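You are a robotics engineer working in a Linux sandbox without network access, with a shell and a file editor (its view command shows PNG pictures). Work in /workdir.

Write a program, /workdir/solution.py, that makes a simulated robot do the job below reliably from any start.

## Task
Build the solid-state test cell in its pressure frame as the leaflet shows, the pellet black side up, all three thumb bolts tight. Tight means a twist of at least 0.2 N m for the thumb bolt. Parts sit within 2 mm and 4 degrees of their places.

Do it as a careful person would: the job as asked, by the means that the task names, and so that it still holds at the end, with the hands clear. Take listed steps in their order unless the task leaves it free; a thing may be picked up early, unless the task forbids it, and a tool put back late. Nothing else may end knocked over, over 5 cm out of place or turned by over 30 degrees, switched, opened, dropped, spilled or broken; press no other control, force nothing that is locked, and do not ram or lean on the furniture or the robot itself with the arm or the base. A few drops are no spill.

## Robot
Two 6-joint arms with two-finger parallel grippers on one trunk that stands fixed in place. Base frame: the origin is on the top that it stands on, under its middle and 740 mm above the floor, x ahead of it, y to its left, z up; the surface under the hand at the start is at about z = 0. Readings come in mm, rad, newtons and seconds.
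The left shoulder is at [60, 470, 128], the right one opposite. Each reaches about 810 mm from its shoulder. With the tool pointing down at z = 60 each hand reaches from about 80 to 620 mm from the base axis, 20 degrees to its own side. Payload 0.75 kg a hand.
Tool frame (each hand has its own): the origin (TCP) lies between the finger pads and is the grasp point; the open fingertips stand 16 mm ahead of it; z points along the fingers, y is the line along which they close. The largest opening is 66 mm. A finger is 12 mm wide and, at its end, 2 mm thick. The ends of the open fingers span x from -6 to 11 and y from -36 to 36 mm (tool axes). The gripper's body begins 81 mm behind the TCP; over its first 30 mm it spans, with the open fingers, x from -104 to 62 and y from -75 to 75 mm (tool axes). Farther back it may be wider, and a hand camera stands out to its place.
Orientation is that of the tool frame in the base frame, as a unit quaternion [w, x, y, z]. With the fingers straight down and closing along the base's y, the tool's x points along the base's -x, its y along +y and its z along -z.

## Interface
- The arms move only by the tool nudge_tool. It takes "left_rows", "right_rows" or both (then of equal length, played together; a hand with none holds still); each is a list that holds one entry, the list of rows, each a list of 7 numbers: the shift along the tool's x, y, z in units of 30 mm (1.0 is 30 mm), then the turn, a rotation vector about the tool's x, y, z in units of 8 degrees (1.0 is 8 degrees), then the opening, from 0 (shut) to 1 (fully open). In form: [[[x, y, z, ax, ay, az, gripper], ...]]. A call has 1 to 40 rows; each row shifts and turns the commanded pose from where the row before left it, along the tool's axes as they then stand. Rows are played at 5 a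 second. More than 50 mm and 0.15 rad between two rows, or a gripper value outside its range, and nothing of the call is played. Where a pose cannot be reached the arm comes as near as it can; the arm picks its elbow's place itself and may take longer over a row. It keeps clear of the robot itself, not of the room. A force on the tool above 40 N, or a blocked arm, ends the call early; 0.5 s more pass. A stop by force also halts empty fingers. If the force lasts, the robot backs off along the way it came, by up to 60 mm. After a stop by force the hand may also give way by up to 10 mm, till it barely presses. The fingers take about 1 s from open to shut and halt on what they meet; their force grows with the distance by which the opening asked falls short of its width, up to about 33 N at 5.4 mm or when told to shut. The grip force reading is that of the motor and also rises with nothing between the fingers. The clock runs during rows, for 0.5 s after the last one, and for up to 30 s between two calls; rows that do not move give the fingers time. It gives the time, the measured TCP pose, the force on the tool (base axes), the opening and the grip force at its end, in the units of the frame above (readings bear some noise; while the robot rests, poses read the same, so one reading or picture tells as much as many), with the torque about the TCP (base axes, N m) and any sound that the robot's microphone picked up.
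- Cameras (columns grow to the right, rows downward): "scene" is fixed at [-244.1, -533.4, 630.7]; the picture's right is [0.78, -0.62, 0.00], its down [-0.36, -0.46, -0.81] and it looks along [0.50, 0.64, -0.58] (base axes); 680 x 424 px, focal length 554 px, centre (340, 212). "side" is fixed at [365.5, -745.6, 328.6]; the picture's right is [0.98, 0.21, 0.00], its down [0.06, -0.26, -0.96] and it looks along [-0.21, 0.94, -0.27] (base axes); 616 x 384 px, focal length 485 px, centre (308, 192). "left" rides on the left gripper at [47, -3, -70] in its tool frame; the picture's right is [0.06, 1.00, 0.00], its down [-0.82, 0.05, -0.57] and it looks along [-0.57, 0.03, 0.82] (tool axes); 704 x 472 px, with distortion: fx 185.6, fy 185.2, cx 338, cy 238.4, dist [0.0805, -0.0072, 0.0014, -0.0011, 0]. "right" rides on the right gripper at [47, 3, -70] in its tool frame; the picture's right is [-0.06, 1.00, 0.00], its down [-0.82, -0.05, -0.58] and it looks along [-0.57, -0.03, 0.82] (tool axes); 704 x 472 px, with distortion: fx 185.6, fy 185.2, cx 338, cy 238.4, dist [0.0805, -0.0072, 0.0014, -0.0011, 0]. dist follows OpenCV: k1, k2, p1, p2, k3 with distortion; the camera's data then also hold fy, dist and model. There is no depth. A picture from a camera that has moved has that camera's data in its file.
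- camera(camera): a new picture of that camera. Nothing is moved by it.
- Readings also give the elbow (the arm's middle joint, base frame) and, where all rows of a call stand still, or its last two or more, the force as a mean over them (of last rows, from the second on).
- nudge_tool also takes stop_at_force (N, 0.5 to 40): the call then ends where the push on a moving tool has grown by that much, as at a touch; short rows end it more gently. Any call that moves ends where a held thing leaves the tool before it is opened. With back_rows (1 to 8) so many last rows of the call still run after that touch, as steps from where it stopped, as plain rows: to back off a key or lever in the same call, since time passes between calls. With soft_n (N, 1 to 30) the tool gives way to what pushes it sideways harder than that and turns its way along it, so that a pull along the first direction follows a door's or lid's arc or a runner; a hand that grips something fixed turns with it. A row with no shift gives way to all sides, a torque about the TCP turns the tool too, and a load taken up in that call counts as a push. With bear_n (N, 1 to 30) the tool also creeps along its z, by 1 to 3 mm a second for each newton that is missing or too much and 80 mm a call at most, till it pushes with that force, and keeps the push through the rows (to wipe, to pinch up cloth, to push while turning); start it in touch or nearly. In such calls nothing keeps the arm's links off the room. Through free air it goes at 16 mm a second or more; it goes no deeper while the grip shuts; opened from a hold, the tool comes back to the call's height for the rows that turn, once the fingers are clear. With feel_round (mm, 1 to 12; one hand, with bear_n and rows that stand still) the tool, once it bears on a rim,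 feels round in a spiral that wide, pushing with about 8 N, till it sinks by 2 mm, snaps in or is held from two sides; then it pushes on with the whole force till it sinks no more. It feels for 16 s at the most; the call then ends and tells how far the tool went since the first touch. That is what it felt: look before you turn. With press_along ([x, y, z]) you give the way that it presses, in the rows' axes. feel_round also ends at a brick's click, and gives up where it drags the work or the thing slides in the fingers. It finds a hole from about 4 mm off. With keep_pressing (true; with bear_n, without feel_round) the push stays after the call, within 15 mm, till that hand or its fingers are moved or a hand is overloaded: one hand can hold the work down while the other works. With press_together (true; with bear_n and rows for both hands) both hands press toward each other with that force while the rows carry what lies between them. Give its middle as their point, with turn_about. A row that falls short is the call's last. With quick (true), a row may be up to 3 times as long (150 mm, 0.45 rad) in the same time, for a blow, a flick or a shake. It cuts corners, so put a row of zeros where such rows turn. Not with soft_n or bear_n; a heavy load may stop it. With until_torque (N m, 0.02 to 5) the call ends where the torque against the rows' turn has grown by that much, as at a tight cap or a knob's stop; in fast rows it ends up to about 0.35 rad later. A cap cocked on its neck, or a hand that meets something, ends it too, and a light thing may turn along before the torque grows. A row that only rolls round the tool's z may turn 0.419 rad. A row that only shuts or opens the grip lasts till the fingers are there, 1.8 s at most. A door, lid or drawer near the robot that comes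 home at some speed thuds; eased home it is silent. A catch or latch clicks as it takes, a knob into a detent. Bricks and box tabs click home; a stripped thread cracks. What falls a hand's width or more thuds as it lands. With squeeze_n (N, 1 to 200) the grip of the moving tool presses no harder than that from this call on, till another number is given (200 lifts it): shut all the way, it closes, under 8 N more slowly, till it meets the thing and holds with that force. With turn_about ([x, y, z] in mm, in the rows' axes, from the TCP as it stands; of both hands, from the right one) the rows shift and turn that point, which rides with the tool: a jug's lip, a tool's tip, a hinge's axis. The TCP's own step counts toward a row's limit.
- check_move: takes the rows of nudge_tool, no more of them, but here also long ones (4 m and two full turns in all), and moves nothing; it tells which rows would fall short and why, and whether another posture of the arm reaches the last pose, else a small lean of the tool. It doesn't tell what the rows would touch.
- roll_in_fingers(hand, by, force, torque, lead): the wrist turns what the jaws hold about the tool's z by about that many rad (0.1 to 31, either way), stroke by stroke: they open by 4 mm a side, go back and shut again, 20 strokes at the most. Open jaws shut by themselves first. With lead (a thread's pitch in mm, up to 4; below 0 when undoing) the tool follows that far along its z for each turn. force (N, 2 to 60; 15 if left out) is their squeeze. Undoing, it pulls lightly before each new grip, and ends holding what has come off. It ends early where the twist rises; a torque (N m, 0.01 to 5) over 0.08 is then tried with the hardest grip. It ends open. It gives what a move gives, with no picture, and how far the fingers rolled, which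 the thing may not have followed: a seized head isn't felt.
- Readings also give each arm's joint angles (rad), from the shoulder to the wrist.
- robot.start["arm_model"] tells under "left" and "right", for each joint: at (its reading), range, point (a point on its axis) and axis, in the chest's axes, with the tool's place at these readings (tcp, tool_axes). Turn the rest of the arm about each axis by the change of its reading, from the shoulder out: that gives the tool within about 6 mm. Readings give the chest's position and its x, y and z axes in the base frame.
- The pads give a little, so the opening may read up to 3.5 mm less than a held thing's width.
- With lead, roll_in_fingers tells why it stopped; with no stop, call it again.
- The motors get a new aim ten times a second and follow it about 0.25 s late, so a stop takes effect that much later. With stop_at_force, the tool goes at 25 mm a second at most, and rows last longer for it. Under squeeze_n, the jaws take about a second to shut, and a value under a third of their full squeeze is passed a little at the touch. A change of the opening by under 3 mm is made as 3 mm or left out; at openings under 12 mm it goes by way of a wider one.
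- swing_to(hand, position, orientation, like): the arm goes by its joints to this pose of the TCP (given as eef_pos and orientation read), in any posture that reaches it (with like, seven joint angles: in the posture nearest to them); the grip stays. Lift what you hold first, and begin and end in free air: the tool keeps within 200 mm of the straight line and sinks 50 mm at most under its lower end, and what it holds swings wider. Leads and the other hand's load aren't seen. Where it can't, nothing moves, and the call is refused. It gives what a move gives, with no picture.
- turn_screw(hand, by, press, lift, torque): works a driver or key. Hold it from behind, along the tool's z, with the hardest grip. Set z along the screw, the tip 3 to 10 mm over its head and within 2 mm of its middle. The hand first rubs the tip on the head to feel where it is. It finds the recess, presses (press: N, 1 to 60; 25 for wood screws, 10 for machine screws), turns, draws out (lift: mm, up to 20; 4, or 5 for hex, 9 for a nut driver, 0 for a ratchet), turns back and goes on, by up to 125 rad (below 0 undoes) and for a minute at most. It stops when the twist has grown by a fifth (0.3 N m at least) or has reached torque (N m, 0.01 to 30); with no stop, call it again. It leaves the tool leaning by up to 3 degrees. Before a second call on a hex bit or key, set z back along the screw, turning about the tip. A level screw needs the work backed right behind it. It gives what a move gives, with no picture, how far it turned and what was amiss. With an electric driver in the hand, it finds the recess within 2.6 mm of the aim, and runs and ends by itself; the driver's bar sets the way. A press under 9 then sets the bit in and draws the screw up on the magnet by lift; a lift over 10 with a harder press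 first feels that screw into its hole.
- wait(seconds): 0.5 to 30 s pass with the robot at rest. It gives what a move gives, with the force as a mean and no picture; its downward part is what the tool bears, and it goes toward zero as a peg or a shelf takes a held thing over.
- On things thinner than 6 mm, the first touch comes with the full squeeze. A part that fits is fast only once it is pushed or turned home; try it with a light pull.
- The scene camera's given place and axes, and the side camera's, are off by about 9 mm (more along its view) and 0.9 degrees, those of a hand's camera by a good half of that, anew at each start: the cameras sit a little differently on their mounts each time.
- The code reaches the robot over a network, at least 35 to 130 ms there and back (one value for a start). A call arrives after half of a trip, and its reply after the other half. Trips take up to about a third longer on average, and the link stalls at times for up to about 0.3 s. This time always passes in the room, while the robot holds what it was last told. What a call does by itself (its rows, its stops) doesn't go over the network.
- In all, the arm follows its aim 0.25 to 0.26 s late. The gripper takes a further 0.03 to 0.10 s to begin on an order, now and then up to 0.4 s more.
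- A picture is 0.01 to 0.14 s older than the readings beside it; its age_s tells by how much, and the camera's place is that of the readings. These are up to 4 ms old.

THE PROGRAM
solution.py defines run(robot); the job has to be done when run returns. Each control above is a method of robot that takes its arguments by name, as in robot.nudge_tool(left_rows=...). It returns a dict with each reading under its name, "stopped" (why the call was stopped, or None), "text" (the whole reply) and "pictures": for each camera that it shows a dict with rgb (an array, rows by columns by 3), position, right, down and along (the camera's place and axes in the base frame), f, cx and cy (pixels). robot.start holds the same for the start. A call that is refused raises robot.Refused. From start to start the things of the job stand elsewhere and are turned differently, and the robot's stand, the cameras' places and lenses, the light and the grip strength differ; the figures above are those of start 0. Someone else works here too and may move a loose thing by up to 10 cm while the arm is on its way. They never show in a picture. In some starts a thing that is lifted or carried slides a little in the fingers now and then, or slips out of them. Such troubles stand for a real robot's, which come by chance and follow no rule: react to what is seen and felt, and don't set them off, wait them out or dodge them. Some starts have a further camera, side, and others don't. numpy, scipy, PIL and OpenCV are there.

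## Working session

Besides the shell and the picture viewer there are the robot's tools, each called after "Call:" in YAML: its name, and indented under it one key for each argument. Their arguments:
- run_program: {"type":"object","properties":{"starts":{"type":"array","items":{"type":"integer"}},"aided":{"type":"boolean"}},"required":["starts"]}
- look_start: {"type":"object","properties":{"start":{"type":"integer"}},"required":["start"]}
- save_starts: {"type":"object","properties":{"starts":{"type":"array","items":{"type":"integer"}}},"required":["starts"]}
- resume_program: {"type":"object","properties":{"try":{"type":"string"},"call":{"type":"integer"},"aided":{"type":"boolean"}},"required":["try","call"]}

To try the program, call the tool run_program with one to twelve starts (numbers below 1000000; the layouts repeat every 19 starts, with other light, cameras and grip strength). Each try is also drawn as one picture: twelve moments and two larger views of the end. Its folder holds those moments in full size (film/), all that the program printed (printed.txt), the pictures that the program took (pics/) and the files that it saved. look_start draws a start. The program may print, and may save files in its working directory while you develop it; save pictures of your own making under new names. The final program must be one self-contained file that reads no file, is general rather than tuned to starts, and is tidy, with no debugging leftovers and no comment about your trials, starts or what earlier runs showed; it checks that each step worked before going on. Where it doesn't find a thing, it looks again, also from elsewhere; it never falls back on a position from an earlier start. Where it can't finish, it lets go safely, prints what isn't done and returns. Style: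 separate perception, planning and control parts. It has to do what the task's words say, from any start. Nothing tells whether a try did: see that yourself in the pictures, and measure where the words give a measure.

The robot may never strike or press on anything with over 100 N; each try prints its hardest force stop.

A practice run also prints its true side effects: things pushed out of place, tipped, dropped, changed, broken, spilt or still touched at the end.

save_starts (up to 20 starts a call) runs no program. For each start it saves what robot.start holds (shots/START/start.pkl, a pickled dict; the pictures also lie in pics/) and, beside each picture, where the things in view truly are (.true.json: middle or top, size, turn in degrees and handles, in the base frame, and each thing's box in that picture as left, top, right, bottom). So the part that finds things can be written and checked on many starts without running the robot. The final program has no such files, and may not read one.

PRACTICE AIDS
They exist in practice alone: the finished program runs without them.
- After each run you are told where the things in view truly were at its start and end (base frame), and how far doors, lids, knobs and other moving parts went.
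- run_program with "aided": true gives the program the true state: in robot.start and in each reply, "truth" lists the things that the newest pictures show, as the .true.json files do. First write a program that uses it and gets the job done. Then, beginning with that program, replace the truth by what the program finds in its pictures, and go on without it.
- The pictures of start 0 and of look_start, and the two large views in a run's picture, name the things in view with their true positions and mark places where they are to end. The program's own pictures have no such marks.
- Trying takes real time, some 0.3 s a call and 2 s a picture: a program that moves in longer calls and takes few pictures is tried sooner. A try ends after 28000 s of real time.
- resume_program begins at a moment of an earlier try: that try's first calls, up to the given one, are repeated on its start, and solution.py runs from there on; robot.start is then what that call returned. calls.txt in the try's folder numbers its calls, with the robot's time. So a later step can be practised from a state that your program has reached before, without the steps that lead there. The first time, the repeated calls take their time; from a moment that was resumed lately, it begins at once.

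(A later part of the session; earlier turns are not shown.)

```bash
cd /workdir; cat src/80_control.py src/45_parts.py
```

```text
# =====================================================================
# Control: moving the soft arms
# =====================================================================

class Link:
    """The robot and its latest readings."""

    def __init__(self, robot):
        self.robot, self.readings = robot, robot.start

    def call(self, name, **arguments):
        try:
            reply = getattr(self.robot, name)(**arguments)
        except self.robot.Refused as refusal:
            raise Trouble("%s was refused: %s" % (name, refusal))
        if "left_eef_pos" in reply:
            self.readings = reply
        return reply


class Arm:
    """Each joint rests anywhere within a friction band about its aim, so the aim is set off to make up for it."""

    SAG = np.array([0.0, -1.88, -1.8, -9.0, -7.0, 0.0]) * TICK          # per N m of the arm's weight
    BAND = np.array([2.8, 2.2, 4.4, 0.6, 0.2, 2.2]) * TICK
    LEARNING = np.array([0.4, 0.4, 0.4, 0.2, 0.2, 0.3])
    STUCK = np.array([1.5, 0.9, 1.3, 0.0, 0.0, 3.0]) * TICK               # a joint this near is left alone

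    def __init__(self, link, side, world):
        self.link, self.side, start = link, side, link.readings
        self.kinematics = Kinematics(start["arm_model"][side], np.array(start["chest position"]))
        mount = self.kinematics.forward(self.angles).inverse() @ camera_pose(start["pictures"][side])
        self.calibration = Calibration(self.kinematics, mount)
        self.planner = Planner(self.calibration, world)
        world.add_arm(self.kinematics.shoulder)
        self.aimed, self.bias = self.angles, np.zeros(6)
        self.grip, self.hold, self.slipped = OPEN, None, False

    def reading(self, name):
        return self.link.readings[self.side + "_" + name]

    @property
    def angles(self):
        """The joint readings, refined by the finer reading of the TCP."""
        a = np.array(self.reading("joint angles"))[JOINTS] * self.kinematics.signs
        tcp = self.kinematics.forward(a).p
        slopes = self.kinematics.jacobian(a, tcp)[:3]
        return a + slopes.T @ np.linalg.solve(slopes @ slopes.T + 400.0 ** 2 * np.eye(3), self.reading("eef_pos") - tcp)

    @property
    def tool(self):
        return self.calibration.tool(self.angles)

    @property
    def opening(self):
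        return self.reading("opening")

    def look(self):
        data = self.link.call("camera", camera=self.side)["pictures"][self.side]
        picture = Picture(data, self.angles, self.tool, self.calibration.mount, self.opening)
        picture.mask_fingers()
        return picture

    def aim(self, goal, way):
        """The aim that brings the joints to goal when they come the given way (-1 to 1 each)."""
        weight = self.kinematics.weight_torque(goal)
        band = self.BAND + [0.0, 0.8 * TICK * abs(weight[1]), 0.0, 0.0, 0.0, 0.0]
        aim = goal + self.SAG * weight + band * way + self.bias
        aim[0] = np.clip(aim[0], self.kinematics.low[0], self.kinematics.high[0])
        return aim

    def joints_for(self, tool):
        goal = self.calibration.angles_for(tool)
        if goal is None:
            raise Trouble("a pose is out of the %s arm's reach" % self.side)
        return goal

    def swing(self, aim):
        pose = self.kinematics.forward(aim)
        try:
            reply = self.link.call("swing_to", hand=self.side, position=pose.p.tolist(),
                                   orientation=np.roll(Rotation.from_matrix(pose.R).as_quat(), 1).tolist(),
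                                   like=np.insert(aim * self.kinematics.signs, 2, 0.0).tolist())
        except Trouble:
            return self.play(np.linspace(self.aimed, aim, int(np.abs(aim - self.aimed).max() / 0.05) + 2)[1:])
        self.aimed = aim
        self.check(reply)

    def play(self, aims, **options):
        for first in range(0, len(aims), 40):
            rows, pose = [], self.kinematics.forward(self.aimed)
            for aim in aims[first:first + 40]:
                step = pose.inverse() @ self.kinematics.forward(aim)
                rows.append(np.r_[step.p / 30, rotation_vector(step.R) / (8 * DEG), self.grip / OPEN].tolist())
                pose, self.aimed = pose @ step, aim
            self.check(self.link.call("nudge_tool", **{self.side + "_rows": [rows]}, **options))

    def check(self, reply):
        if reply["stopped"] or "out of reach" in reply["text"]:
            self.aimed = self.aim(self.angles, 0.0)
            self.slipped |= "left the tool" in (reply["stopped"] or "")
            raise Trouble("the %s arm was stopped: %s" % (self.side, reply["stopped"] or "out of reach"))

    def paced(self, path, speed):
        """Joint angles for each row along a path of joint angles, starting and ending gently."""
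        poses = [self.kinematics.forward(a) for a in path]
        changes = np.array([a.change_to(b) for a, b in zip(poses, poses[1:])])
        lengths = np.max([np.linalg.norm(changes[:, :3], axis=1), 250 * np.linalg.norm(changes[:, 3:], axis=1),
                          250 * np.abs(np.diff(path, axis=0)).max(axis=1)], axis=0)
        marks = np.r_[0.0, np.cumsum(lengths + 1e-6)]
        steps = np.ones(1) * speed / 5 * 0.35
        while steps.sum() < marks[-1]:
            count = np.arange(len(steps) + 1)
            steps = speed / 5 * np.minimum(0.35 * (1 + np.minimum(count, count[::-1])), 1.0)
        places = np.cumsum(steps) / steps.sum() * marks[-1]
        return np.array([np.interp(places, marks, joint) for joint in np.transpose(path)]).T

    def follow(self, legs, speed):
        """Along legs of tool poses, at speed mm a second."""
        goals = [self.angles]
        for leg in legs:
            goals += list(self.paced([goals[-1]] + [self.joints_for(tool) for tool in leg], speed))
        aims = [self.aim(goal, np.clip((goal - before) / TICK, -1, 1)) for before, goal in zip(goals, goals[1:])]
        self.play(aims)
        self.swing(aims[-1])

    def travel(self, goal):
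        legs = self.planner.route(self.tool, goal, self.opening, self.hold)
        if legs is None:
            raise Trouble("no clear way for the %s arm" % self.side)
        if legs:
            self.follow(legs, 150.0 if self.hold is None else 120.0)

    def glide(self, goal, speed=50.0):
        self.follow([straight(self.tool, goal)], speed)

    def rise(self, height):
        """Straight up, as far as the arm reaches."""
        way = list(takewhile(lambda tool: self.planner.reaches(tool, -0.05), straight(self.tool, self.tool.shifted(UP * height), 3.0)))
        if way and height > 0.5:
            self.follow([way], 50.0)

    def relax(self):
        """Stops pressing on whatever the hand touches."""
        self.swing(self.aim(self.angles, 0.0))

    def step(self, tool, point=PINCH, press=0.0, learn=True):
        """One short move that brings a point of the tool to where that pose has it, pressing down with press N.

        The wrist, which has little friction, makes up for the joints that are left alone."""
        goal, now = self.joints_for(tool), self.angles
        slopes = self.kinematics.jacobian(goal, tool.apply(point))[:3]
        way = np.sign(goal - now) * (np.abs(goal - now) > self.STUCK)
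        left = (goal - now) * (way == 0)
        goal -= left
        wrist = slopes[:, 3:5]
        goal[3:5] += np.linalg.solve(wrist.T @ wrist + 40.0 ** 2 * np.eye(2), wrist.T @ (slopes @ left))
        torque = -1e-3 * press * slopes[2]
        if press:
            way[1:3] = np.sign(torque[1:3])
        self.swing(self.aim(goal, way) - self.SAG * torque)
        if learn:
            change = self.LEARNING * np.abs(way) * np.clip(goal - self.angles, -4 * TICK, 4 * TICK)
            self.bias = np.clip(self.bias + change, -6 * TICK, 6 * TICK)

    def miss(self, tool, point):
        return self.tool.apply(point) - tool.apply(point)

    def settle(self, tool, tolerance, point=PINCH, tries=7, height_tolerance=1.3):
        """Corrects until the given point of the tool is where that pose has it."""
        for _ in range(tries):
            miss = self.miss(tool, point)
            if np.hypot(miss[0], miss[1]) < tolerance and abs(miss[2]) < height_tolerance:
                return
            if np.linalg.norm(miss) > 12.0 or self.reading("force")[2] > 12.0:
                raise Trouble("the %s hand is held back by something" % self.side)
            self.step(tool, point)

    def lower(self, tool, point, stride=1.3):
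        """Down to a pose in short steps, or until something bears the hand. Returns the height that is left."""
        pressing, free = 0.0, [0.5]
        while True:
            height, force = self.miss(tool, point)[2], self.reading("force")[2]
            if height < 0.4 or pressing > 10.0 or (pressing >= 3.0 and force - np.median(free) > 3.5):
                return height
            drop = min(stride, height) if not pressing else 0.3
            self.step(tool.shifted(UP * (height - drop)), point, pressing, learn=False)
            sunk = height - self.miss(tool, point)[2]
            if sunk < 0.45:
                pressing += 1.5
            else:
                pressing = max(0.0, pressing - 1.5 * sunk)
                free.append(self.reading("force")[2])

    def feel_floor(self, tool, point=PINCH):
        """Down till the hand is borne, as expected at this pose. Returns how much higher it was."""
        self.glide(tool.shifted(UP * 5.0))
        return self.lower(tool.shifted(-UP * 6.0), point) - 6.0

    def set_fingers(self, opening):
        self.grip = float(np.clip(opening, 0.0, OPEN))
        self.play([self.aimed] * 2, squeeze_n=200.0)

    def shut_fingers(self, squeeze, opening=0.0):
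        self.grip, self.slipped = opening, False
        self.play([self.aimed] * 6, squeeze_n=squeeze)

    @property
    def gripped(self):
        """The fingers stand as wide as the held part."""
        return self.hold is not None and not self.slipped and -4.0 < self.opening - self.hold.kind.width < 1.5

    def turn(self, way, torque):
        """Along tool poses about an upright axis. True if a twist of this many N m ended it."""
        goals = [self.joints_for(tool) for tool in way]
        aims = [self.aim(goal, np.clip((goal - before) / TICK, -1, 1)) for before, goal in zip([self.angles] + goals, goals)]
        try:
            self.play(aims, until_torque=torque)
        except Trouble:
            if "torque" not in (self.link.readings["stopped"] or ""):
                raise
            return True
        if abs(wrap(yaw_and_lean(self.tool)[0] - yaw_and_lean(way[-1])[0])) < 0.15:
            return False
        self.relax()
        return True


# =====================================================================
# The parts and what is known about them
# =====================================================================

@dataclass(frozen=True)
class Kind:
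    """What is known of a part beforehand. Heights are those of its underside, in mm."""

    name: str
    shape: object
    entry: float        # where it first meets the cell
    release: float      # as deep as the fingers can take it
    seat: float         # where it ends
    tips: float         # the fingertips hold it this far above its underside
    width: float        # and it is this wide there
    squeeze: float      # N
    mates: tuple = ()   # the shapes of the parts that centre it, if that is not the base
    play: float = 0.8   # it still finds its way in from this far off
    shut: float = 0.0   # the fingers close no farther on it

    @property
    def thin(self):
        return self.shape.height < 10.0


class Kinds:
    cup = Kind("white cup", CUP, 21.0, 17.0, 17.0, 6.0, 40.0, 15.0)
    steel_piston = Kind("steel piston", STEEL_PISTON, 31.0, 27.0, 27.0, 20.0, 13.0, 20.0, (CUP,))
    lower_ring = Kind("lower seal ring", RING, 65.0, 39.0, 39.0, 0.3, 22.0, 3.0, (STEEL_PISTON,), shut=20.6)
    body = Kind("cell body", BODY, 65.0, 43.0, 43.0, 18.0, 30.0, 15.0, (STEEL_PISTON,))
    jacket = Kind("steel jacket", JACKET, 81.0, 49.0, 49.0, 8.0, 40.0, 20.0, (BODY,))
    pellet = Kind("pellet", PELLET, 78.6, 76.2, 65.0, 2.4, 13.0, 6.0, (BODY, JACKET))
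    upper_ring = Kind("upper seal ring", RING, 81.0, 79.6, 78.2, 1.4, 22.0, 3.0, (BODY, JACKET), shut=20.6)
    brass_piston = Kind("brass piston", BRASS_PISTON, 82.5, 71.0, 71.0, 14.0, 32.0, 20.0, (BODY, JACKET))
    cap = Kind("black cap", CAP, 95.0, 91.0, 91.0, 4.0, 40.0, 15.0, (BRASS_PISTON,))
    sleeve = Kind("spacer sleeve", SLEEVE, 21.0, 15.5, 15.5, 72.0, 14.0, 20.0)
    plate = Kind("pressure plate", PLATE, 106.5, 101.0, 101.0, 17.0, 18.0, 30.0)
    bolt = Kind("thumb bolt", BOLT, 115.0, 14.3, 14.3, 110.5, 26.0, 20.0, (PLATE,), 2.5)


CENTRE = np.zeros(3)
LOOSE = [Kinds.plate, Kinds.cup, Kinds.cap, Kinds.body, Kinds.brass_piston, Kinds.jacket, Kinds.steel_piston]
CONTENTS = {RACK: [(Kinds.sleeve, (x, -25.0, 8.0)) for x in (-52.0, 0.0, 52.0)]
                  + [(Kinds.bolt, (x, 23.0, 3.5)) for x in (-52.0, 0.0, 52.0)],
            TRAY: [(Kinds.pellet, (-21.5, 0.0, 22.0)), (Kinds.upper_ring, (22.5, 0.0, 22.0)),
                   (Kinds.lower_ring, (68.5, 0.0, 22.0))]}
LEAFLET_STEPS = ([(kind, CENTRE) for kind in (Kinds.cup, Kinds.steel_piston, Kinds.lower_ring, Kinds.body, Kinds.jacket,
                                              Kinds.pellet, Kinds.upper_ring, Kinds.brass_piston, Kinds.cap)]
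                 + [(Kinds.sleeve, place) for place in BOLT_PLACES] + [(Kinds.plate, CENTRE)]
                 + [(Kinds.bolt, place) for place in BOLT_PLACES])


class Trouble(Exception):
    """A step went wrong."""


class Missing(Trouble):
    """A part, or the base, is not where it was expected."""

    def __init__(self, what):
        super().__init__("the %s is not where it was" % ("base" if what is BASE else what.kind.name))
        self.what = what


class Thing:
    """One part, where it was last seen. Once it is fitted, its pose is kept relative to the base."""

    def __init__(self, kind, pose, holder=None):
        self.kind, self.pose, self.holder = kind, pose, holder
        self.bound_for, self.fitted = None, None
        self.grips_tried = []

    def distrust(self, arm, yaw, lean):
        """Grows with each grip like this one that has not brought the part away."""
        return 0.25 * sum(other is arm and abs(wrap(yaw - its_yaw)) < 0.4 and abs(lean - its_lean) < 0.1
                          for other, its_yaw, its_lean in self.grips_tried)


class World:
    """All that is known to stand on the table."""

    def __init__(self):
        self.base, self.things, self.fixtures = None, [], {}
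        self.robot = [(MAST_FOOT, Pose(CENTRE))]
        self.keep_out = [circle(38.0, z, (-0.25 * z, 0.0), 10.0)[0] for z in range(55, 500, 15)] + [circle(51.0, 40.0)[0]]

    def add_arm(self, shoulder):
        self.robot.append((ARM_FOOT, Pose(at_height(shoulder, 0.0))))
        self.keep_out += [circle(98.0, z, shoulder, 10.0)[0] for z in range(40, 121, 16)]

    def move_base(self, pose):
        self.base = settled(pose, 0.0)
        for thing in self.things:
            if thing.fitted is not None:
                thing.pose = self.base @ thing.fitted

    def move_holder(self, shape, pose):
        for thing in self.things:
            if thing.holder is shape:
                thing.pose = pose @ self.fixtures[shape].inverse() @ thing.pose
        self.fixtures[shape] = pose

    def fitted(self, *shapes):
        return [thing for shape in shapes for thing in self.things if thing.fitted is not None and thing.kind.shape is shape]

    def solids(self, without=()):
        """Shape and pose of everything."""
        known = list(self.fixtures.items()) + ([] if self.base is None else [(BASE, self.base)])
        return (self.robot + [(shape, pose) for shape, pose in known if shape not in without]
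                + [(thing.kind.shape, thing.pose) for thing in self.things if thing not in without])

    def blockers(self, point, without=()):
        return [(shape, pose) for shape, pose in self.solids(without) if apart(pose.p, point) < shape.radius + 130]

    def cloud(self, without=()):
        return np.vstack(self.keep_out + [pose.apply(shape.surface) for shape, pose in self.solids(without)])
```

```bash
cd /workdir; for s in 57 69; do echo "== $s"; grep -n -A14 "TAKE lower" runs/025_start$s/notes.txt | cut -c1-200 | head -48; done
```

```text
== 57
52: 283 TAKE lower seal ring left 0 [323.93, 210.79, 22.0] to [244.68, 104.9, 39.0]
53- 287   loose #53 [-0.49, -0.14, 0.04] 0.94 65 [-0.27, 0.83, 0.47]
54- 299   floor 2.03 8.3
55- 301   loose #54 [-0.23, 0.23, -0.26] 0.96 65 
56- 312   loose #55 [-1.33, -0.69, -0.14] 0.91 54 
57- 314   hold [3.32, -0.07, 17.38] 20.8 0.0
58- 319   held #56 [-1.51, -0.96, -0.46] [-0.03, 0.01, -0.0] 0.22 52 z 83.14
59- 319 RECOVER the lower seal ring has left the fingers
60- 338   base #59 [0.02, 0.67, 0.1, 0.05]
61- 338   fitted steel piston [-0.41, -1.06, 27.04] 0.11 0.78 105
62- 338   fitted lower seal ring [-4.67, 0.91, 39.18] 0.06 0.24 36
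63- 338   base #59 [0.02, -0.63, 0.24, -0.12]
64- 338   fitted steel piston [-0.37, -1.3, 27.32] 0.01 0.83 109
65- 338   fitted lower seal ring [-0.42, -1.21, 39.22] 0.01 0.28 36
66- 338   base #59 [-0.15, 0.23, 0.09, 0.04]
--
79: 353 TAKE lower seal ring left 12 [325.65, 212.9, 12.0] to [244.57, 105.16, 39.0]
80- 359   loose #63 [0.13, -6.86, 0.06] 0.55 65 [-0.28, 0.83, 0.46]
81- 368   floor 2.53 5.0
82- 370   loose #64 [-0.2, 0.44, 0.0] 0.52 65 
83- 373   loose #65 [0.03, -0.19, -0.14] 0.5 57 
84- 375   hold [4.64, 1.07, 18.3] 21.7 2.9
85- 380   held #66 [-0.61, -0.32, 0.4] [0.18, 0.95, -0.04] 0.62 55 z 81.76
86- 380   base #66 [0.17, 0.15, 0.28, 0.11]
87- 380   fitted steel piston [-0.33, -1.24, 27.15] 0.05 0.84 79
88- 408 STOP stopped (left hand): the held thing left the tool; the commanded pose is now the measured one
89- 408 RECOVER the left arm was stopped: stopped (left hand): the held thing left the tool; the commanded pose is now the measured one
90- 427   base #69 [0.13, -0.28, 0.16, -0.04]
91- 427   fitted steel piston [-0.65, -1.05, 27.13] 0.1 0.79 107
92- 427   fitted lower seal ring [-0.88, 4.11, 39.17] 0.04 0.44 40
93- 427   base #69 [0.19, 0.04, 0.23, -0.08]
--
115: 516 TAKE lower seal ring left 0 [321.71, 255.97, 27.0] to [244.58, 105.27, 39.0]
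116- 536   loose #91 [-0.47, -0.13, -0.4] 0.84 65 [-0.21, 0.87, 0.51]
117- 548   floor -5.92 0.1
118- 550   loose #92 [1.47, 0.33, -0.01] 0.64 19 
119- 554   loose #93 [0.3, -0.7, -0.02] 0.7 18 
120- 556   hold [2.49, 0.15, 16.53] 21.7 3.2
121- 561   held #94 [-0.58, -0.08, -0.74] [0.01, -0.32, 0.0] 0.71 53 z 82.94
122- 561   base #94 [0.06, -0.28, 0.1, -0.05]
123- 561   fitted steel piston [-0.35, -1.01, 27.04] 0.03 0.76 69
124- 580 STOP stopped (left hand): the held thing left the tool; the commanded pose is now the measured one
125- 580 RECOVER the left arm was stopped: stopped (left hand): the held thing left the tool; the commanded pose is now the measured one
126- 600   base #97 [0.0, 0.29, 0.13, 0.0]
127- 600   fitted steel piston [-0.79, -1.01, 27.12] 0.02 0.84 111
128- 600   fitted lower seal ring [-2.27, -0.1, 39.15] 0.05 0.37 34
129- 600   base #97 [-0.13, -0.22, 0.16, -0.01]
--
== 69
49: 301 TAKE lower seal ring left -8 [272.58, 198.57, 22.0] to [140.88, 79.01, 39.0]
50- 314   loose #53 [-0.26, 0.62, -0.09] 0.75 65 [-0.29, 0.86, 0.48]
51- 323   floor 2.26 8.3
52- 325   loose #54 [-0.52, -0.35, -0.5] 0.76 65 
53- 329   loose #55 [0.06, 0.6, -0.32] 0.74 54 
54- 332   hold [2.33, -0.08, 16.35] 22.0 0.1
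55- 336   held #56 [1.05, 0.67, 0.24] [0.02, -0.01, 0.0] 0.12 54 z 83.93
56- 336 RECOVER the lower seal ring has left the fingers
57- 356   base #58 [-0.85, -0.09, -0.04, -0.1]
58- 356   fitted steel piston [-0.55, -0.04, 26.86] 0.03 0.74 89
59- 356   fitted lower seal ring [-4.85, -0.92, 39.01] 0.02 0.29 30
60- 356   base #58 [0.17, -0.12, 0.09, 0.22]
61- 356   fitted steel piston [-0.5, 0.09, 27.01] 0.05 0.56 89
62- 356   fitted lower seal ring [-4.16, 0.76, 39.26] 0.05 0.24 24
63- 356 SEAT lower seal ring False
--
73: 364 TAKE lower seal ring left -8 [276.61, 208.73, 12.0] to [140.19, 78.8, 39.0]
74- 369   loose #61 [3.49, -7.11, -0.03] 0.25 65 [-0.65, -0.05, -0.27]
75- 369 RECOVER the lower seal ring is not where it was
76- 384   search 11 4 0.09 [417.82, 218.94, 0.0]
77- 384   search 11 4 0.14 [143.13, 80.6, 65.0]
78- 384   search 11 4 0.18 [124.89, 122.52, 21.0]
79- 384   search 11 4 0.59 [274.9, 244.63, 27.0]
80- 384   search 11 4 0.61 [272.86, 198.57, 12.0]
81- 384   search 11 4 0.0 None
82- 384   search 11 4 0.0 None
83- 384 found lower seal ring [272.86, 198.57, 12.0] from [276.61, 208.73, 12.0]
84: 384 TAKE lower seal ring left -8 [272.86, 198.57, 12.0] to [140.19, 78.8, 39.0]
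85- 389   loose #65 [1.1, 1.39, 0.07] 0.54 65 [-0.23, 0.88, 0.53]
86- 397   floor 2.31 5.5
87- 399   loose #66 [-0.56, -0.74, 0.15] 0.53 65 
88- 403   loose #67 [0.32, 0.74, 0.17] 0.47 54 
89- 406   hold [1.74, 0.43, 16.3] 21.5 4.7
90- 410   held #68 [0.59, -0.29, -1.71] [-0.03, -0.33, -0.01] 0.48 53 z 85.53
91- 410   base #68 [0.64, 0.47, -0.27, -0.11]
92- 410   fitted steel piston [-0.57, 0.17, 26.67] 0.07 0.87 45
93- 430 STOP stopped (left hand): the held thing left the tool; the commanded pose is now the measured one
94- 430 RECOVER the left arm was stopped: stopped (left hand): the held thing left the tool; the commanded pose is now the measured one
95- 449   base #70 [-0.41, -0.23, -0.18, 0.06]
96- 449   fitted steel piston [-0.49, -0.66, 26.73] 0.03 0.75 89
97- 449   fitted lower seal ring [2.28, 2.5, 38.77] 0.1 0.32 31
98- 449   base #70 [-0.68, -0.1, -0.0, -0.08]
--
117: 535 TAKE lower seal ring left -8 [272.74, 244.53, 27.0] to [139.75, 78.94, 39.0]
118- 555   loose #91 [0.55, -0.19, -0.27] 0.54 65 [-0.17, 0.87, 0.5]
119- 568   floor -6.5 0.3
120- 569   loose #92 [0.28, 0.19, -0.1] 0.54 24 
121- 573   loose #93 [0.12, -0.2, -0.07] 0.54 20 
```

```bash
cd /workdir; for s in 58 62; do echo "== $s"; grep -A22 "TAKE pellet" runs/025_start$s/notes.txt | cut -c1-200 | head -52; done
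```

```text
== 58
 504 TAKE pellet left 8 [294.05, 163.21, 22.0] to [186.7, -65.04, 65.0]
 510   loose #71 [-0.76, 0.44, -0.08] 0.88 52 [-0.97, 0.1, -0.08]
 526   floor 2.02 8.2
 529   loose #72 [-0.74, 0.86, -0.39] 0.84 51 
 533   loose #73 [0.4, 0.26, -0.16] 0.98 26 
 536   hold [3.95, 0.13, 18.96] 12.2 7.0
 542 STOP stopped in row 28 (left hand): the held thing left the tool; the commanded pose is now the measured one
 542 RECOVER the left arm was stopped: stopped in row 28 (left hand): the held thing left the tool; the commanded pose is now the measured one
 570   search 98 12.0 0.06 [96.21, -57.7, 0.0]
 570   search 6 6 0.09 [225.32, -131.19, 0.0]
 570   search 6 6 0.0 None
 570   search 6 6 0.0 None
 570   search 6 6 0.0 None
 570   search 6 6 0.23 [277.15, 72.36, 12.0]
 570   search 6 6 0.22 [308.53, -121.58, 14.0]
 570   search 6 6 0.74 [185.87, -64.03, 81.0]
 570   search 6 6 0.73 [230.5, -58.1, 21.0]
 570   search 6 6 0.0 None
 570   search 6 6 0.0 None
 570 found pellet [185.87, -64.03, 81.0] from [189.1, -63.86, 22.0]
 570 TAKE pellet right 0 [185.87, -64.03, 81.0] to [186.7, -65.04, 65.0]
 578   loose #77 [-0.55, -1.69, -0.06] 0.85 53 [-0.72, 0.12, -0.09]
 588   floor 0.13 4.3
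 589   loose #78 [-0.73, -0.3, -0.13] 0.69 51 
 593   loose #79 [0.0, 0.0, 0.0] 0.0 0 
 593 RECOVER the pellet is not where it was
 615 found pellet [184.58, -64.26, 81.0] from [184.6, -66.03, 81.0]
 615 TAKE pellet right 0 [184.58, -64.26, 81.0] to [186.7, -65.04, 65.0]
 618   loose #83 [-0.7, -1.12, -0.08] 0.81 52 [-0.84, 0.11, -0.1]
 628   floor -0.38 5.4
 630   loose #84 [-0.69, -0.44, -0.05] 0.65 50 
 634   loose #85 [0.56, 0.36, 0.0] 0.69 16 
 634 RECOVER the pellet is not where it was
 654 found pellet [184.2, -64.0, 81.0] from [183.75, -65.46, 81.0]
 654 TAKE pellet right 0 [184.2, -64.0, 81.0] to [186.7, -65.04, 65.0]
 657   loose #89 [1.24, -2.56, 0.01] 0.77 52 [-0.69, 0.11, -0.09]
 667   floor 0.12 6.6
 668   loose #90 [0.11, -0.47, -0.1] 0.67 50 
 676   loose #91 [0.0, 0.0, 0.0] 0.0 0 
 676 RECOVER the pellet is not where it was
 699 found pellet [184.96, -64.61, 81.0] from [185.55, -67.02, 81.0]
 699 TAKE pellet right 0 [184.96, -64.61, 81.0] to [186.7, -65.04, 65.0]
 703   loose #95 [-0.96, 0.21, -0.09] 0.5 53 [-1.09, 0.16, 0.05]
 713   floor 0.15 6.4
 714   loose #96 [-0.45, -0.15, -0.1] 0.39 51 
 714 RECOVER the pellet is not where it was
 734 found pellet [185.13, -64.96, 81.0] from [184.0, -64.4, 81.0]
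 734 TAKE pellet right 0 [185.13, -64.96, 81.0] to [186.7, -65.04, 65.0]
 738   loose #100 [1.69, -1.54, -0.12] 0.55 53 [-1.24, 0.13, -0.06]
 747   floor 0.06 5.3
 749   loose #101 [-0.64, -0.07, -0.11] 0.46 51 
 760   loose #102 [0.0, 0.0, 0.0] 0.0 0 
== 62
 450 TAKE pellet left 0 [372.37, 216.9, 22.0] to [277.99, -30.31, 65.0]
 462   loose #67 [1.17, 0.06, -0.03] 0.9 52 [-0.97, 0.11, -0.1]
 471   floor 2.41 5.0
 475   loose #68 [-0.18, 0.41, -0.23] 0.86 51 
 485   loose #69 [-0.12, 0.02, -0.09] 0.99 23 
 487 STOP stopped in row 4 (left hand): the held thing left the tool; the commanded pose is now the measured one
 487 RECOVER the left arm was stopped: stopped in row 4 (left hand): the held thing left the tool; the commanded pose is now the measured one
 506   search 98 12.0 0.99 [370.55, 194.36, 0.0]
 506 found pellet [373.47, 216.16, 22.0] from [371.71, 217.59, 22.0]
 506 TAKE pellet left 0 [373.47, 216.16, 22.0] to [277.99, -30.31, 65.0]
 510   loose #73 [0.24, 0.61, -0.02] 0.89 52 [-0.79, 0.12, -0.11]
 520   floor 2.28 5.4
 524   loose #74 [-1.15, 0.24, -0.22] 0.89 51 
 529   loose #75 [0.18, -0.25, -0.09] 0.99 23 
 531 STOP stopped in row 4 (left hand): the held thing left the tool; the commanded pose is now the measured one
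 531 RECOVER the left arm was stopped: stopped in row 4 (left hand): the held thing left the tool; the commanded pose is now the measured one
 551   search 98 12.0 0.98 [370.31, 194.63, 0.0]
 551 found pellet [373.64, 217.38, 22.0] from [373.19, 216.99, 22.0]
 551 TAKE pellet left 0 [373.64, 217.38, 22.0] to [277.99, -30.31, 65.0]
 557   loose #79 [0.6, -0.09, -0.0] 0.86 52 [-0.96, 0.11, -0.09]
 567   floor 2.24 6.1
 569   loose #80 [-0.24, 0.92, -0.2] 0.89 51 
 574   loose #81 [-0.31, 0.2, -0.08] 0.98 22 
 576   hold [3.63, 0.11, 18.97] 12.1 7.4
 582 STOP stopped in row 22 (left hand): the held thing left the tool; the commanded pose is now the measured one
 582 RECOVER the left arm was stopped: stopped in row 22 (left hand): the held thing left the tool; the commanded pose is now the measured one
 604   search 98 12.0 0.03 [289.89, 62.82, 0.0]
 604   search 6 6 0.11 [331.68, 115.29, 0.0]
 604   search 6 6 0.0 None
 604   search 6 6 0.0 None
 604   search 6 6 0.0 None
 604   search 6 6 0.23 [357.63, 123.04, 12.0]
 604   search 6 6 0.28 [214.13, -167.06, 14.0]
 604   search 6 6 0.93 [278.35, -31.16, 81.0]
 604   search 6 6 0.72 [235.14, -39.77, 21.0]
 604   search 6 6 0.21 [344.65, -179.48, 27.0]
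 604   search 6 6 0.0 None
 604 found pellet [278.35, -31.16, 81.0] from [276.93, -29.01, 22.0]
 604 TAKE pellet right 0 [278.35, -31.16, 81.0] to [277.99, -30.31, 65.0]
 618   loose #85 [-1.09, -3.64, -0.14] 0.68 52 [-0.82, 0.2, 0.12]
 633   floor -1.05 5.7
 637   loose #86 [-0.22, -0.6, -0.03] 0.48 51 
 640   loose #87 [0.0, 0.0, 0.0] 0.0 0 
 640 RECOVER the pellet is not where it was
 659 found pellet [278.94, -32.07, 81.0] from [277.04, -35.41, 81.0]
 659 TAKE pellet right 0 [278.94, -32.07, 81.0] to [277.99, -30.31, 65.0]
 663   loose #91 [0.42, -2.07, -0.14] 0.78 52 [-0.68, 0.21, 0.11]
 679   floor -0.96 5.2
 683   loose #92 [-0.18, -0.58, -0.16] 0.37 51 
 683 RECOVER the pellet is not where it was
 702 found pellet [279.1, -32.2, 81.0] from [279.36, -34.14, 81.0]
 702 TAKE pellet right 0 [279.1, -32.2, 81.0] to [277.99, -30.31, 65.0]
```

```bash
cd /workdir; cat src/40_shapes.py src/70_planning.py
```

```text
# =====================================================================
# Perception: shapes of the parts (mm; each stands on its origin)
# =====================================================================

def circle(radius, z, centre=(0.0, 0.0), spacing=2.0):
    count = max(16, int(2 * np.pi * radius / spacing))
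    angles = np.arange(count) * 2 * np.pi / count
    out = np.c_[np.cos(angles), np.sin(angles), np.zeros(count)]
    return at_height(centre, z) + radius * out, np.cross(UP, out)


def segment(a, b, spacing=2.0):
    a, b = np.array(a, float), np.array(b, float)
    count = max(1, int(np.linalg.norm(b - a) / spacing))
    return a + (b - a) * ((np.arange(count) + 0.5) / count)[:, None], np.tile(unit(b - a), (count, 1))


def joined(curves):
    return np.vstack([c[0] for c in curves]), np.vstack([c[1] for c in curves])


def sight_lines(points, eye, low, high):
    """Ends of the stretch of each line of sight that runs between two heights, and whether there is one."""
    rise = eye[2] - points[:, 2]
    rise = np.where(np.abs(rise) < 1e-6, 1e-6, rise)
    shares = np.sort(np.clip((np.array([[low], [high]]) - points[:, 2]) / rise, 0, 1), axis=0)
    first, last = (points[:, :2] + (eye - points)[:, :2] * share[:, None] for share in shares)
    return first, last, shares[1] > shares[0] + 1e-9


class Turned:
    """A round part made of tubes (inner radius, outer radius, bottom, top), with rims (radius, z) that show."""

    def __init__(self, tubes, rims, flanks=()):
        self.tubes, self.rims, self.flanks = tubes, rims, list(flanks)
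        self.radius = max(tube[1] for tube in tubes)
        self.height = max(tube[3] for tube in tubes)
        self.edges = joined([circle(radius, z, spacing=min(2.0, radius / 5)) for radius, z in rims])

    def under(self, other, z):
        """This part together with another one on the same axis, whose underside is z higher."""
        return Turned(self.tubes + [(inner, outer, low + z, high + z) for inner, outer, low, high in other.tubes],
                      self.rims + [(radius, level + z) for radius, level in other.rims],
                      self.flanks + [(radius, low + z, high + z) for radius, low, high in other.flanks])

    def outline(self, eye):
        curves = [self.edges]
        for radius, low, high in self.flanks:
            if np.hypot(eye[0], eye[1]) > radius + 3:
                half = np.arccos(radius / np.hypot(eye[0], eye[1]))
                for side in (half, -half):
                    foot = radius * heading(np.arctan2(eye[1], eye[0]) + side)
                    curves.append(segment(at_height(foot, low), at_height(foot, high), 2.5))
        points, tangents = joined(curves)
        seen = ~self.hides(points, eye, 0.7)
        return points[seen], tangents[seen]

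    def distance(self, flat):
        return np.linalg.norm(flat, axis=1) - self.radius

    def hides(self, points, eye, slack):
        hidden = np.zeros(len(points), bool)
        for inner, outer, low, high in self.tubes:
            first, last, passes = sight_lines(points, eye, low + 0.1 * slack, high - 0.1 * slack)
            way = last - first
            share = np.clip(-(first * way).sum(axis=1) / ((way * way).sum(axis=1) + 1e-9), 0, 1)
            nearest = np.linalg.norm(first + way * share[:, None], axis=1)
            farthest = np.maximum(np.linalg.norm(first, axis=1), np.linalg.norm(last, axis=1))
            hidden |= passes & (nearest < outer - slack) & ((farthest > inner + slack) | (inner == 0))
        return hidden

    @cached_property
    def surface(self):
        return np.vstack([circle(outer, z, spacing=5.0)[0] for _, outer, low, high in self.tubes
                          for z in np.linspace(low, high, int((high - low) / 8) + 2)])


class Slab:
    """A convex plate with rounded corners, known by the outline of its top and by marks on it."""

    def __init__(self, corners, rounding, height, marks=(), knob=None):
        self.corners, self.rounding, self.height, self.knob = np.array(corners, float), rounding, height, knob
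        self.radius = np.linalg.norm(self.corners, axis=1).max() + rounding
        ways = unit(np.roll(self.corners, -1, axis=0) - self.corners)
        self.outward = ways[:, ::-1] * [1, -1]
        curves = list(marks)
        for i, corner in enumerate(self.corners):
            out, before = self.outward[i], self.outward[i - 1]
            following = self.corners[(i + 1) % len(ways)]
            curves.append(segment(at_height(corner + rounding * out, height),
                                  at_height(following + rounding * out, height), 3.0))
            points, tangents = circle(rounding, height, corner, 3.0)
            arc = unit(points[:, :2] - corner) @ unit(out + before) > out @ unit(out + before)
            curves.append((points[arc], tangents[arc]))
        self.edges = joined(curves)

    def outline(self, eye):
        if self.knob is None:
            return self.edges
        points, tangents = joined([self.edges, self.knob.outline(eye)])
        seen = ~self.knob.hides(points, eye, 0.7)
        return points[seen], tangents[seen]

    def distance(self, flat):
        """Plan-view distance of points from the plate's edge; negative inside."""
        from_corners = flat[:, None] - self.corners
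        inside = (from_corners * self.outward).sum(axis=2).max(axis=1)
        ways = np.roll(self.corners, -1, axis=0) - self.corners
        share = np.clip((from_corners * ways).sum(axis=2) / (ways * ways).sum(axis=1), 0, 1)
        outside = np.linalg.norm(from_corners - share[:, :, None] * ways, axis=2).min(axis=1)
        return np.where(inside < 0, inside, outside) - self.rounding

    def hides(self, points, eye, slack):
        first, last, passes = sight_lines(points, eye, 0.0, self.height)
        hidden = passes & (np.minimum(self.distance(first), self.distance(last)) < -slack)
        return hidden if self.knob is None else hidden | self.knob.hides(points, eye, slack)

    @cached_property
    def surface(self):
        steps = np.arange(-self.radius, self.radius, 9.0)
        grid = np.stack(np.meshgrid(steps, steps, [self.height]), axis=-1).reshape(-1, 3)
        parts = [self.edges[0][::2], self.edges[0][::2] * [1, 1, 0], grid[self.distance(grid[:, :2]) < 0]]
        return np.vstack(parts + ([] if self.knob is None else [self.knob.surface]))


class Easel:
    """A panel that leans back, toward +x, from a foot that runs along y, with a prop behind it."""

    def __init__(self, width, length, lean):
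        self.half, self.foot = np.array([0.0, width / 2, 0.0]), np.array([0.0, 0.0, 4.0])
        self.slope, self.radius = length * np.array([np.sin(lean), 0.0, np.cos(lean)]), np.hypot(width / 2, length / 2)
        self.height = self.slope[2]
        corners = self.foot + np.array([-self.half, self.half, self.slope + self.half, self.slope - self.half])
        self.edges = joined([segment(a, b, 5.0) for a, b in zip(corners, np.roll(corners, -1, axis=0))])

    def outline(self, eye):
        return self.edges

    def distance(self, flat):
        return np.max([-flat[:, 0], flat[:, 0] - self.slope[0], np.abs(flat[:, 1]) - self.half[1]], axis=0)

    def hides(self, points, eye, slack):
        normal = np.cross(self.half, self.slope)
        share = ((self.foot - points) @ normal) / ((eye - points) @ normal + 1e-9)
        crossing = points + (eye - points) * share[:, None]
        return (share > 0.02) & (share < 1) & (self.distance(crossing) < 0)

    @cached_property
    def surface(self):
        ups = [self.foot + share * self.slope for share in np.linspace(0, 1, 24)]
        rows = [segment(up - 1.04 * self.half, up + 1.04 * self.half, 12.0)[0] for up in ups]
        props = [segment(up + side * self.half, at_height(up + side * self.half, 0.0), 15.0)[0]
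                 for up in ups[1::2] for side in (0.9, -0.9)]
        return np.vstack(rows + props)


def rectangle(length, width, rounding):
    x, y = length / 2 - rounding, width / 2 - rounding
    return [(x, -y), (x, y), (-x, y), (-x, -y)]


BOLT_PLACES = [45.0 * heading(angle * DEG) for angle in (90, 210, 330)]
BASE_TOP = 21.0
PLATE_TOP = 13.6

BASE = Slab(rectangle(124.0, 124.0, 8.0), 8.0, BASE_TOP)
RECESS = Turned([(0, 20.6, 0, BASE_TOP)], [(20.6, BASE_TOP)])
SOCKET = Turned([(0, 7.8, 0, BASE_TOP)], [(7.8, BASE_TOP)])
RACK = Slab(rectangle(152.0, 80.0, 3.0), 3.0, 27.0)
TRAY = Slab(rectangle(190.0, 50.0, 3.0), 3.0, 12.0)
LEAFLET = Easel(420.0, 300.0, 30.0 * DEG)
ARM_FOOT = Turned([(0, 105, 0, 12), (0, 70, 12, 120)], [(105, 12)])
MAST_FOOT = Turned([(0, 46, 0, 45)], [(46, 30)])
PLATE = Slab([place[:2] for place in BOLT_PLACES], 14.0, PLATE_TOP, [circle(5.2, PLATE_TOP, place) for place in BOLT_PLACES],
             Turned([(0, 9, PLATE_TOP, 28)], [(9, 28)], [(9, PLATE_TOP, 28)]))
CUP = Turned([(0, 20, 0, 10), (16.5, 20, 10, 14)], [(20, 14), (16.5, 13.4), (20, 1)], [(20, 1, 14)])
STEEL_PISTON = Turned([(0, 16, 0, 12), (0, 6.45, 12, 38)], [(15.9, 12), (6.45, 38), (15.9, 0.7)], [(6.45, 14, 38)])
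RING = Turned([(6.8, 11, 0, 4)], [(11.1, 3.2), (6.76, 3.3)])
BODY = Turned([(6.7, 20, 0, 6), (6.7, 15, 6, 35.5), (11.76, 15, 35.5, 38)],
              [(15.05, 37.8), (11.76, 37.9), (6.64, 35.5), (20.15, 5.7), (20.1, 0.7)], [(15, 6, 38)])
JACKET = Turned([(15.5, 20, 0, 24)], [(19.9, 23.8), (16, 24), (19.9, 0.5)], [(20, 0, 24)])
PELLET = Turned([(0, 6.5, 0, 6)], [(6.53, 6.2), (6.58, 2.3)])
BRASS_PISTON = Turned([(0, 6.5, 0, 12), (0, 16, 12, 24)], [(16.15, 23.3), (16.1, 12.1)], [(16.1, 12, 23)])
CAP = Turned([(0, 20, 0, 14)], [(20.1, 13.7), (20, 0.7)], [(20, 1, 14)])
SLEEVE = Turned([(3.3, 7, 0, 91)], [(7, 91), (3.3, 91), (7, 0.5)], [(7, 1, 91)])
BOLT = Turned([(0, 3, 0, 109), (0, 13, 109, 119)], [(13, 119), (13, 109)], [(2.9, 8, 100)])


class Fingertips:
    """The edges of both fingertips that the hand's own camera sees, in tool axes."""

    radius = 60.0
    EDGES = np.array([[[15.5, 18.16, -22.0], [7.97, 1.32, 16.05]],
                      [[7.22, 0.19, 15.76], [-1.81, 0.07, 15.57]],
                      [[-1.74, 0.02, 15.98], [-15.53, 3.83, -22.0]]])

    def __init__(self, opening):
        self.opening = opening

    def outline(self, eye):
        curves = [segment(*((edge + [0, self.opening / 2, 0]) * [1, side, 1]), 1.0)
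                  for edge in self.EDGES for side in (1, -1)]
        return joined([(points[1:-1], tangents[1:-1]) for points, tangents in curves])


# =====================================================================
# Planning: clearances, grips and routes
# =====================================================================

PINCH = np.array([2.8, 0.0, 12.0])          # the point of the tool that lies on a held part's axis
OPEN = 66.0


class Hull:
    def __init__(self, corners):
        self.corners = np.array(corners, float)
        self.planes = np.unique(ConvexHull(self.corners).equations.round(3), axis=0)

    def distance(self, points):
        return float((points @ self.planes[:, :3].T + self.planes[:, 3]).max(axis=1).min(initial=200.0))


def box(xs, ys, zs):
    return Hull([(x, y, z) for x in xs for y in ys for z in zs])


FINGER = Hull(np.vstack([FINGER_HULL, [[-27.0, 10.0, -48.0], [27.0, 10.0, -48.0]]]))
HAND = [box((-28, 28), (-75, 75), (-100, -72)), box((-32, 32), (-45, 45), (-230, -100)),
        box((-104, 0), (-25, 25), (-150, -81)),
        Hull([(x, y, z) for x, z in ((28, -76), (55, -64), (64, -78), (62, -86), (28, -100)) for y in (-16, 16)])]
HAND_CORNERS = np.vstack([hull.corners for hull in HAND])


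def finger_clearance(tool, opening, cloud):
    local = tool.local(cloud)
    local[:, 1] = np.abs(local[:, 1]) - opening / 2
    return FINGER.distance(local[(np.abs(local) < 110).all(axis=1)])


def arm_clearance(kinematics, tool, cloud):
    """Of the gripper's body and the forearm, from the cloud and from the table."""
    elbow, wrist, _, _ = kinematics.chain(kinematics.inverse(tool))
    share = np.clip((cloud - wrist) @ (elbow - wrist) / kinematics.fore ** 2, 0, 1)
    forearm = np.linalg.norm(cloud - wrist - share[:, None] * (elbow - wrist), axis=1).min() - 45.0
    local = tool.local(cloud)
    local = local[(np.abs(local - [-35, 0, -150]) < [130, 135, 140]).all(axis=1)]
    return min([forearm, tool.apply(HAND_CORNERS)[:, 2].min()] + [hull.distance(local) for hull in HAND])


class Hold:
    """A part in the fingers, with its pose in the tool's frame."""

    def __init__(self, thing, pose, support, taken_at):
        self.thing, self.kind, self.pose = thing, thing.kind, pose
        self.support, self.taken_at = support, taken_at

    def clearance(self, tool, cloud):
        part, shape = tool @ self.pose, self.kind.shape
        local = part.local(cloud)
        beside = np.hypot(local[:, 0], local[:, 1]) - shape.radius
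        return min(part.p[2], np.maximum(beside, np.maximum(-local[:, 2], local[:, 2] - shape.height)).min())


def yaw_and_lean(tool):
    yaw = np.arctan2(-tool.R[0, 1], tool.R[1, 1])
    return yaw, np.arctan2(tool.R[:, 2] @ heading(yaw), -tool.R[2, 2])


def pinching(point, yaw, lean):
    """The tool's pose with its pinch at a point."""
    axes = tool_axes(yaw, lean)
    return Pose(point - axes @ PINCH, axes)


def gripping(kind, place, yaw, lean):
    """The tool's pose when it holds a part that stands at a place.

    A hand that leans far takes it higher up, to keep its camera off the table, and with the very tips."""
    tips = np.clip(56.0 * np.sin(lean) - 94.0 * np.cos(lean) + 6.0, kind.tips, max(kind.tips, kind.shape.height - 3.5))
    short = np.clip(0.8 * (lean / DEG - 60.0), 0.0, 3.0 + 0.12 * kind.width)
    return pinching(place + UP * (tips + 4.0 * np.cos(lean) + 4.5 * abs(np.sin(lean))) - short * heading(yaw), yaw, lean)


def straight(a, b, step=6.0):
    """Poses along the straight way from a to b, without a itself."""
    change = a.change_to(b)
    count = int(max(np.linalg.norm(change[:3]), 200 * np.linalg.norm(change[3:])) / step) + 1
    return [a.varied(change * (i + 1) / count) for i in range(count)]


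class Planner:
    """Plans for one arm. A stance is the wrist's bearing, reach and height, and the tool's twist and lean."""

    def __init__(self, calibration, world):
        self.calibration, self.kinematics, self.world = calibration, calibration.kinematics, world

    def reaches(self, tool, margin=0.0):
        return self.kinematics.allows(self.calibration.angles_for(tool), margin)

    def bearing(self, point):
        return np.arctan2(*(point - self.kinematics.shoulder)[1::-1])

    def stance(self, tool):
        wrist = tool.p - self.kinematics.hand * tool.R[:, 2]
        yaw, lean = yaw_and_lean(tool)
        bearing = self.bearing(wrist)
        return np.array([bearing, apart(wrist, self.kinematics.shoulder), wrist[2], wrap(yaw - bearing), lean])

    def tool_at(self, stance):
        bearing, reach, height, twist, lean = stance
        axes = tool_axes(bearing + twist, lean)
        wrist = at_height(self.kinematics.shoulder + reach * heading(bearing), height)
        return Pose(wrist + self.kinematics.hand * axes[:, 2], axes)

    def clearance(self, tool, opening, cloud, hold=None):
        least = min(finger_clearance(tool, opening, cloud), arm_clearance(self.kinematics, tool, cloud), tool.p[2] - 16)
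        return least if hold is None else min(least, hold.clearance(tool, cloud))

    def raised(self, tool, height):
        """The stance with the TCP at least at this height, drawn in as far as the arm's length demands."""
        stance = self.stance(tool.shifted(UP * max(0.0, height - tool.p[2])))
        rise = stance[2] - self.kinematics.shoulder[2]
        stance[1] = min(stance[1], np.sqrt(max(596.0 ** 2 - rise ** 2, 200.0 ** 2)))
        return stance

    def leg(self, a, b):
        count = int(np.abs((b - a) * [550, 1, 1, 130, 220]).max() / 12) + 1
        return [self.tool_at(a + (b - a) * (i + 1) / count) for i in range(count)]

    def route(self, start, goal, opening, hold=None):
        """Legs (lists of tool poses) from start to goal that keep clear of everything, or None."""
        cloud = self.world.cloud([] if hold is None else [hold.thing])
        ends = [(tool, min(self.clearance(tool, opening, cloud, hold), 18.0) - 1.0) for tool in (start, goal)]

        def clear(tool):
            needed = min([18.0] + [own + 0.15 * max(0.0, apart(tool.p, end.p) - 15) for end, own in ends])
            return self.reaches(tool, -0.02) and self.clearance(tool, opening, cloud, hold) >= needed

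        first, last = self.stance(start), self.stance(goal)
        for ways in chain(self.detours(start, goal), self.side_steps(first, last, clear)):
            stances = [first] + ways + [last]
            legs = [self.leg(a, b) for a, b in zip(stances, stances[1:]) if np.abs(a - b).max() > 1e-3]
            if all(clear(tool) for leg in legs for tool in leg):
                return legs
        return None

    def detours(self, start, goal):
        yield []
        low = max(start.p[2], goal.p[2])
        heights = [low] + [height for height in range(60, 340, 30) if height > low + 10]
        for height in heights:
            yield [self.raised(start, height), self.raised(goal, height)]
        for height in heights[len(heights) // 2:]:
            a, b = self.raised(start, height), self.raised(goal, height)
            for reach in (330.0, 230.0):
                yield [a, np.r_[a[0], reach, height + 200, a[3], 0.0], np.r_[b[0], reach, height + 200, b[3], 0.0], b]

    def side_steps(self, first, last, clear):
        """Ways that leave one stance and enter the other from the side, for where the arm can't rise over things."""
        steps = [np.array([turn, -inward, rise, 0.0, 0.0])
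                 for turn, inward, rise in product((0.0, 0.2, -0.2, 0.45, -0.45), (0.0, 70.0, 160.0), (0.0, 50.0, 110.0, 190.0))]
        outs, ins = ([end + step for step in steps if all(map(clear, self.leg(end, end + step)))] for end in (first, last))

        def length(ways):
            return np.linalg.norm(np.diff([first, *ways, last], axis=0) * [450, 1, 0.5, 0, 0], axis=1).sum()

        for ways in sorted(product(outs, ins), key=length)[:400]:
            if all(map(clear, self.leg(*ways)[::3])):
                yield list(ways)

    def grips(self, kind, place, leans, rise, opening, cloud, yaws=None):
        """Ways (cost, yaw, lean) to hold a part at a place and to come there from rise mm above, the best first."""
        found, facing = [], self.bearing(place)
        near = cloud[np.linalg.norm(cloud[:, :2] - place[:2], axis=1) < 450]
        if yaws is None:        # they include the one that reaches farthest past the end of the shoulder's turn
            yaws = np.sign(self.kinematics.shoulder[1]) * (np.pi / 2 - TURN_INWARD) + np.arange(24) * 15 * DEG
        for lean in leans:
            for yaw in yaws:
                tool = gripping(kind, place, yaw, lean)
                above = tool.shifted(UP * rise)
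                if not (self.reaches(tool, 0.012) and self.reaches(above, 0.012)):
                    continue
                fingers = finger_clearance(tool, opening, near)
                rest = min(arm_clearance(self.kinematics, pose, near) for pose in (tool, above))
                if fingers > 2.0 and rest > 5.0:
                    cost = (3.0 * abs(lean) + 0.15 * abs(wrap(yaw - facing)) + 0.1 * max(0.0, 10 - fingers)
                            + 0.04 * max(0.0, 30 - rest) + self.strain(above) + 1.5 * self.blind(tool, near))
                    found.append((cost, yaw, lean))
        return sorted(found)

    def blind(self, tool, cloud):
        """Something stands between the camera and the fingertips."""
        sight, local = self.calibration.mount.p - PINCH, tool.local(cloud) - PINCH
        share = np.clip(local @ sight / (sight @ sight), 0.2, 1.0)
        return np.linalg.norm(local - share[:, None] * sight, axis=1).min() < 8.0

    def strain(self, tool):
        """Grows near the ends of the arm's reach and turn."""
        a = self.calibration.angles_for(tool)
        to_limit = min(a[0] - self.kinematics.low[0], self.kinematics.high[0] - a[0])
        return 2.0 * max(0.0, 0.75 - a[2]) + 8.0 * max(0.0, 0.04 - to_limit)

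    def viewpoints(self, point, distance, count, opening, hold=None):
        """Tool poses, well apart, from which the camera has a point in its free view."""
        cloud, found = self.world.cloud([] if hold is None else [hold.thing]), []
        sight = self.calibration.mount.p + distance * np.array([-0.12, 0.0, 1.0])
        for lean in np.array([0, 20, 35, 50]) * DEG:
            for twist in np.array([0, 75, -75, 35, -35, 110, -110, 150, -150]) * DEG:
                axes = tool_axes(self.bearing(point) + twist, lean)
                tool = Pose(point - axes @ sight, axes)
                if (len(found) < count and all(abs(wrap(twist - other)) > 60 * DEG for other, _ in found)
                        and self.reaches(tool, 0.03) and self.clearance(tool, opening, cloud, hold) > 25):
                    found.append((twist, tool))
        return [tool for _, tool in sorted(found, key=lambda view: view[0])]

    def base_views(self):
        """Tool poses round the base, in postures that differ enough to tell the joints' errors apart."""
        base, cloud, views = self.world.base.p, self.world.cloud(), []
        for twist, lean, height in ((70, 0, 130), (120, 15, 90), (40, -20, 110), (-20, 30, 70), (-40, 0, 100),
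                                    (-70, 0, 60), (-120, 15, 150)):
            yaw, lean = self.bearing(base) + twist * DEG, lean * DEG
            stance = self.stance(pinching(base + UP * height + heading(yaw) * (20 - height * np.tan(lean)), yaw, lean))
            stance[0] = np.clip(stance[0], self.kinematics.low[0] + 0.06, self.kinematics.high[0] - 0.06)
            low = self.tool_at(stance)
            tools = (self.tool_at(self.raised(low, low.p[2] + up) * [1, 0.98, 1, 1, 1]) for up in range(0, 150, 20))
            views += list(islice((t for t in tools if self.reaches(t, 0.03) and self.clearance(t, OPEN, cloud) > 30), 1))
        return views

    def overview(self, round_):
        """Tool poses high over this arm's half of the table; each round has other ones."""
        side, shift = np.sign(self.kinematics.shoulder[1]), np.array([-30.0, 30.0, 10.0, 25.0, 0.0]) * [0, 1, -0.7][round_]
        views = np.array([(280, 130, 235, -10, 35), (300, 170, 220, 0, 0), (190, 160, 220, -10, 0),
                          (110, 190, 220, -135, 20), (140, 270, 220, -170, 0), (110, 330, 220, -185, 28),
                          (210, 420, 220, 10, 0), (340, 420, 220, 0, 12), (340, 290, 240, 0, 30)]) + shift
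        tools = [Pose([x, side * y, z], tool_axes(side * yaw * DEG, lean * DEG)) for x, y, z, yaw, lean in views]
        return [tool for tool in tools if self.reaches(tool, 0.02)]

    @property
    def parking(self):
        return self.tool_at(np.array([0.2 * np.sign(self.kinematics.shoulder[1]), 230.0, 470.0, 0.0, 0.0]))
```

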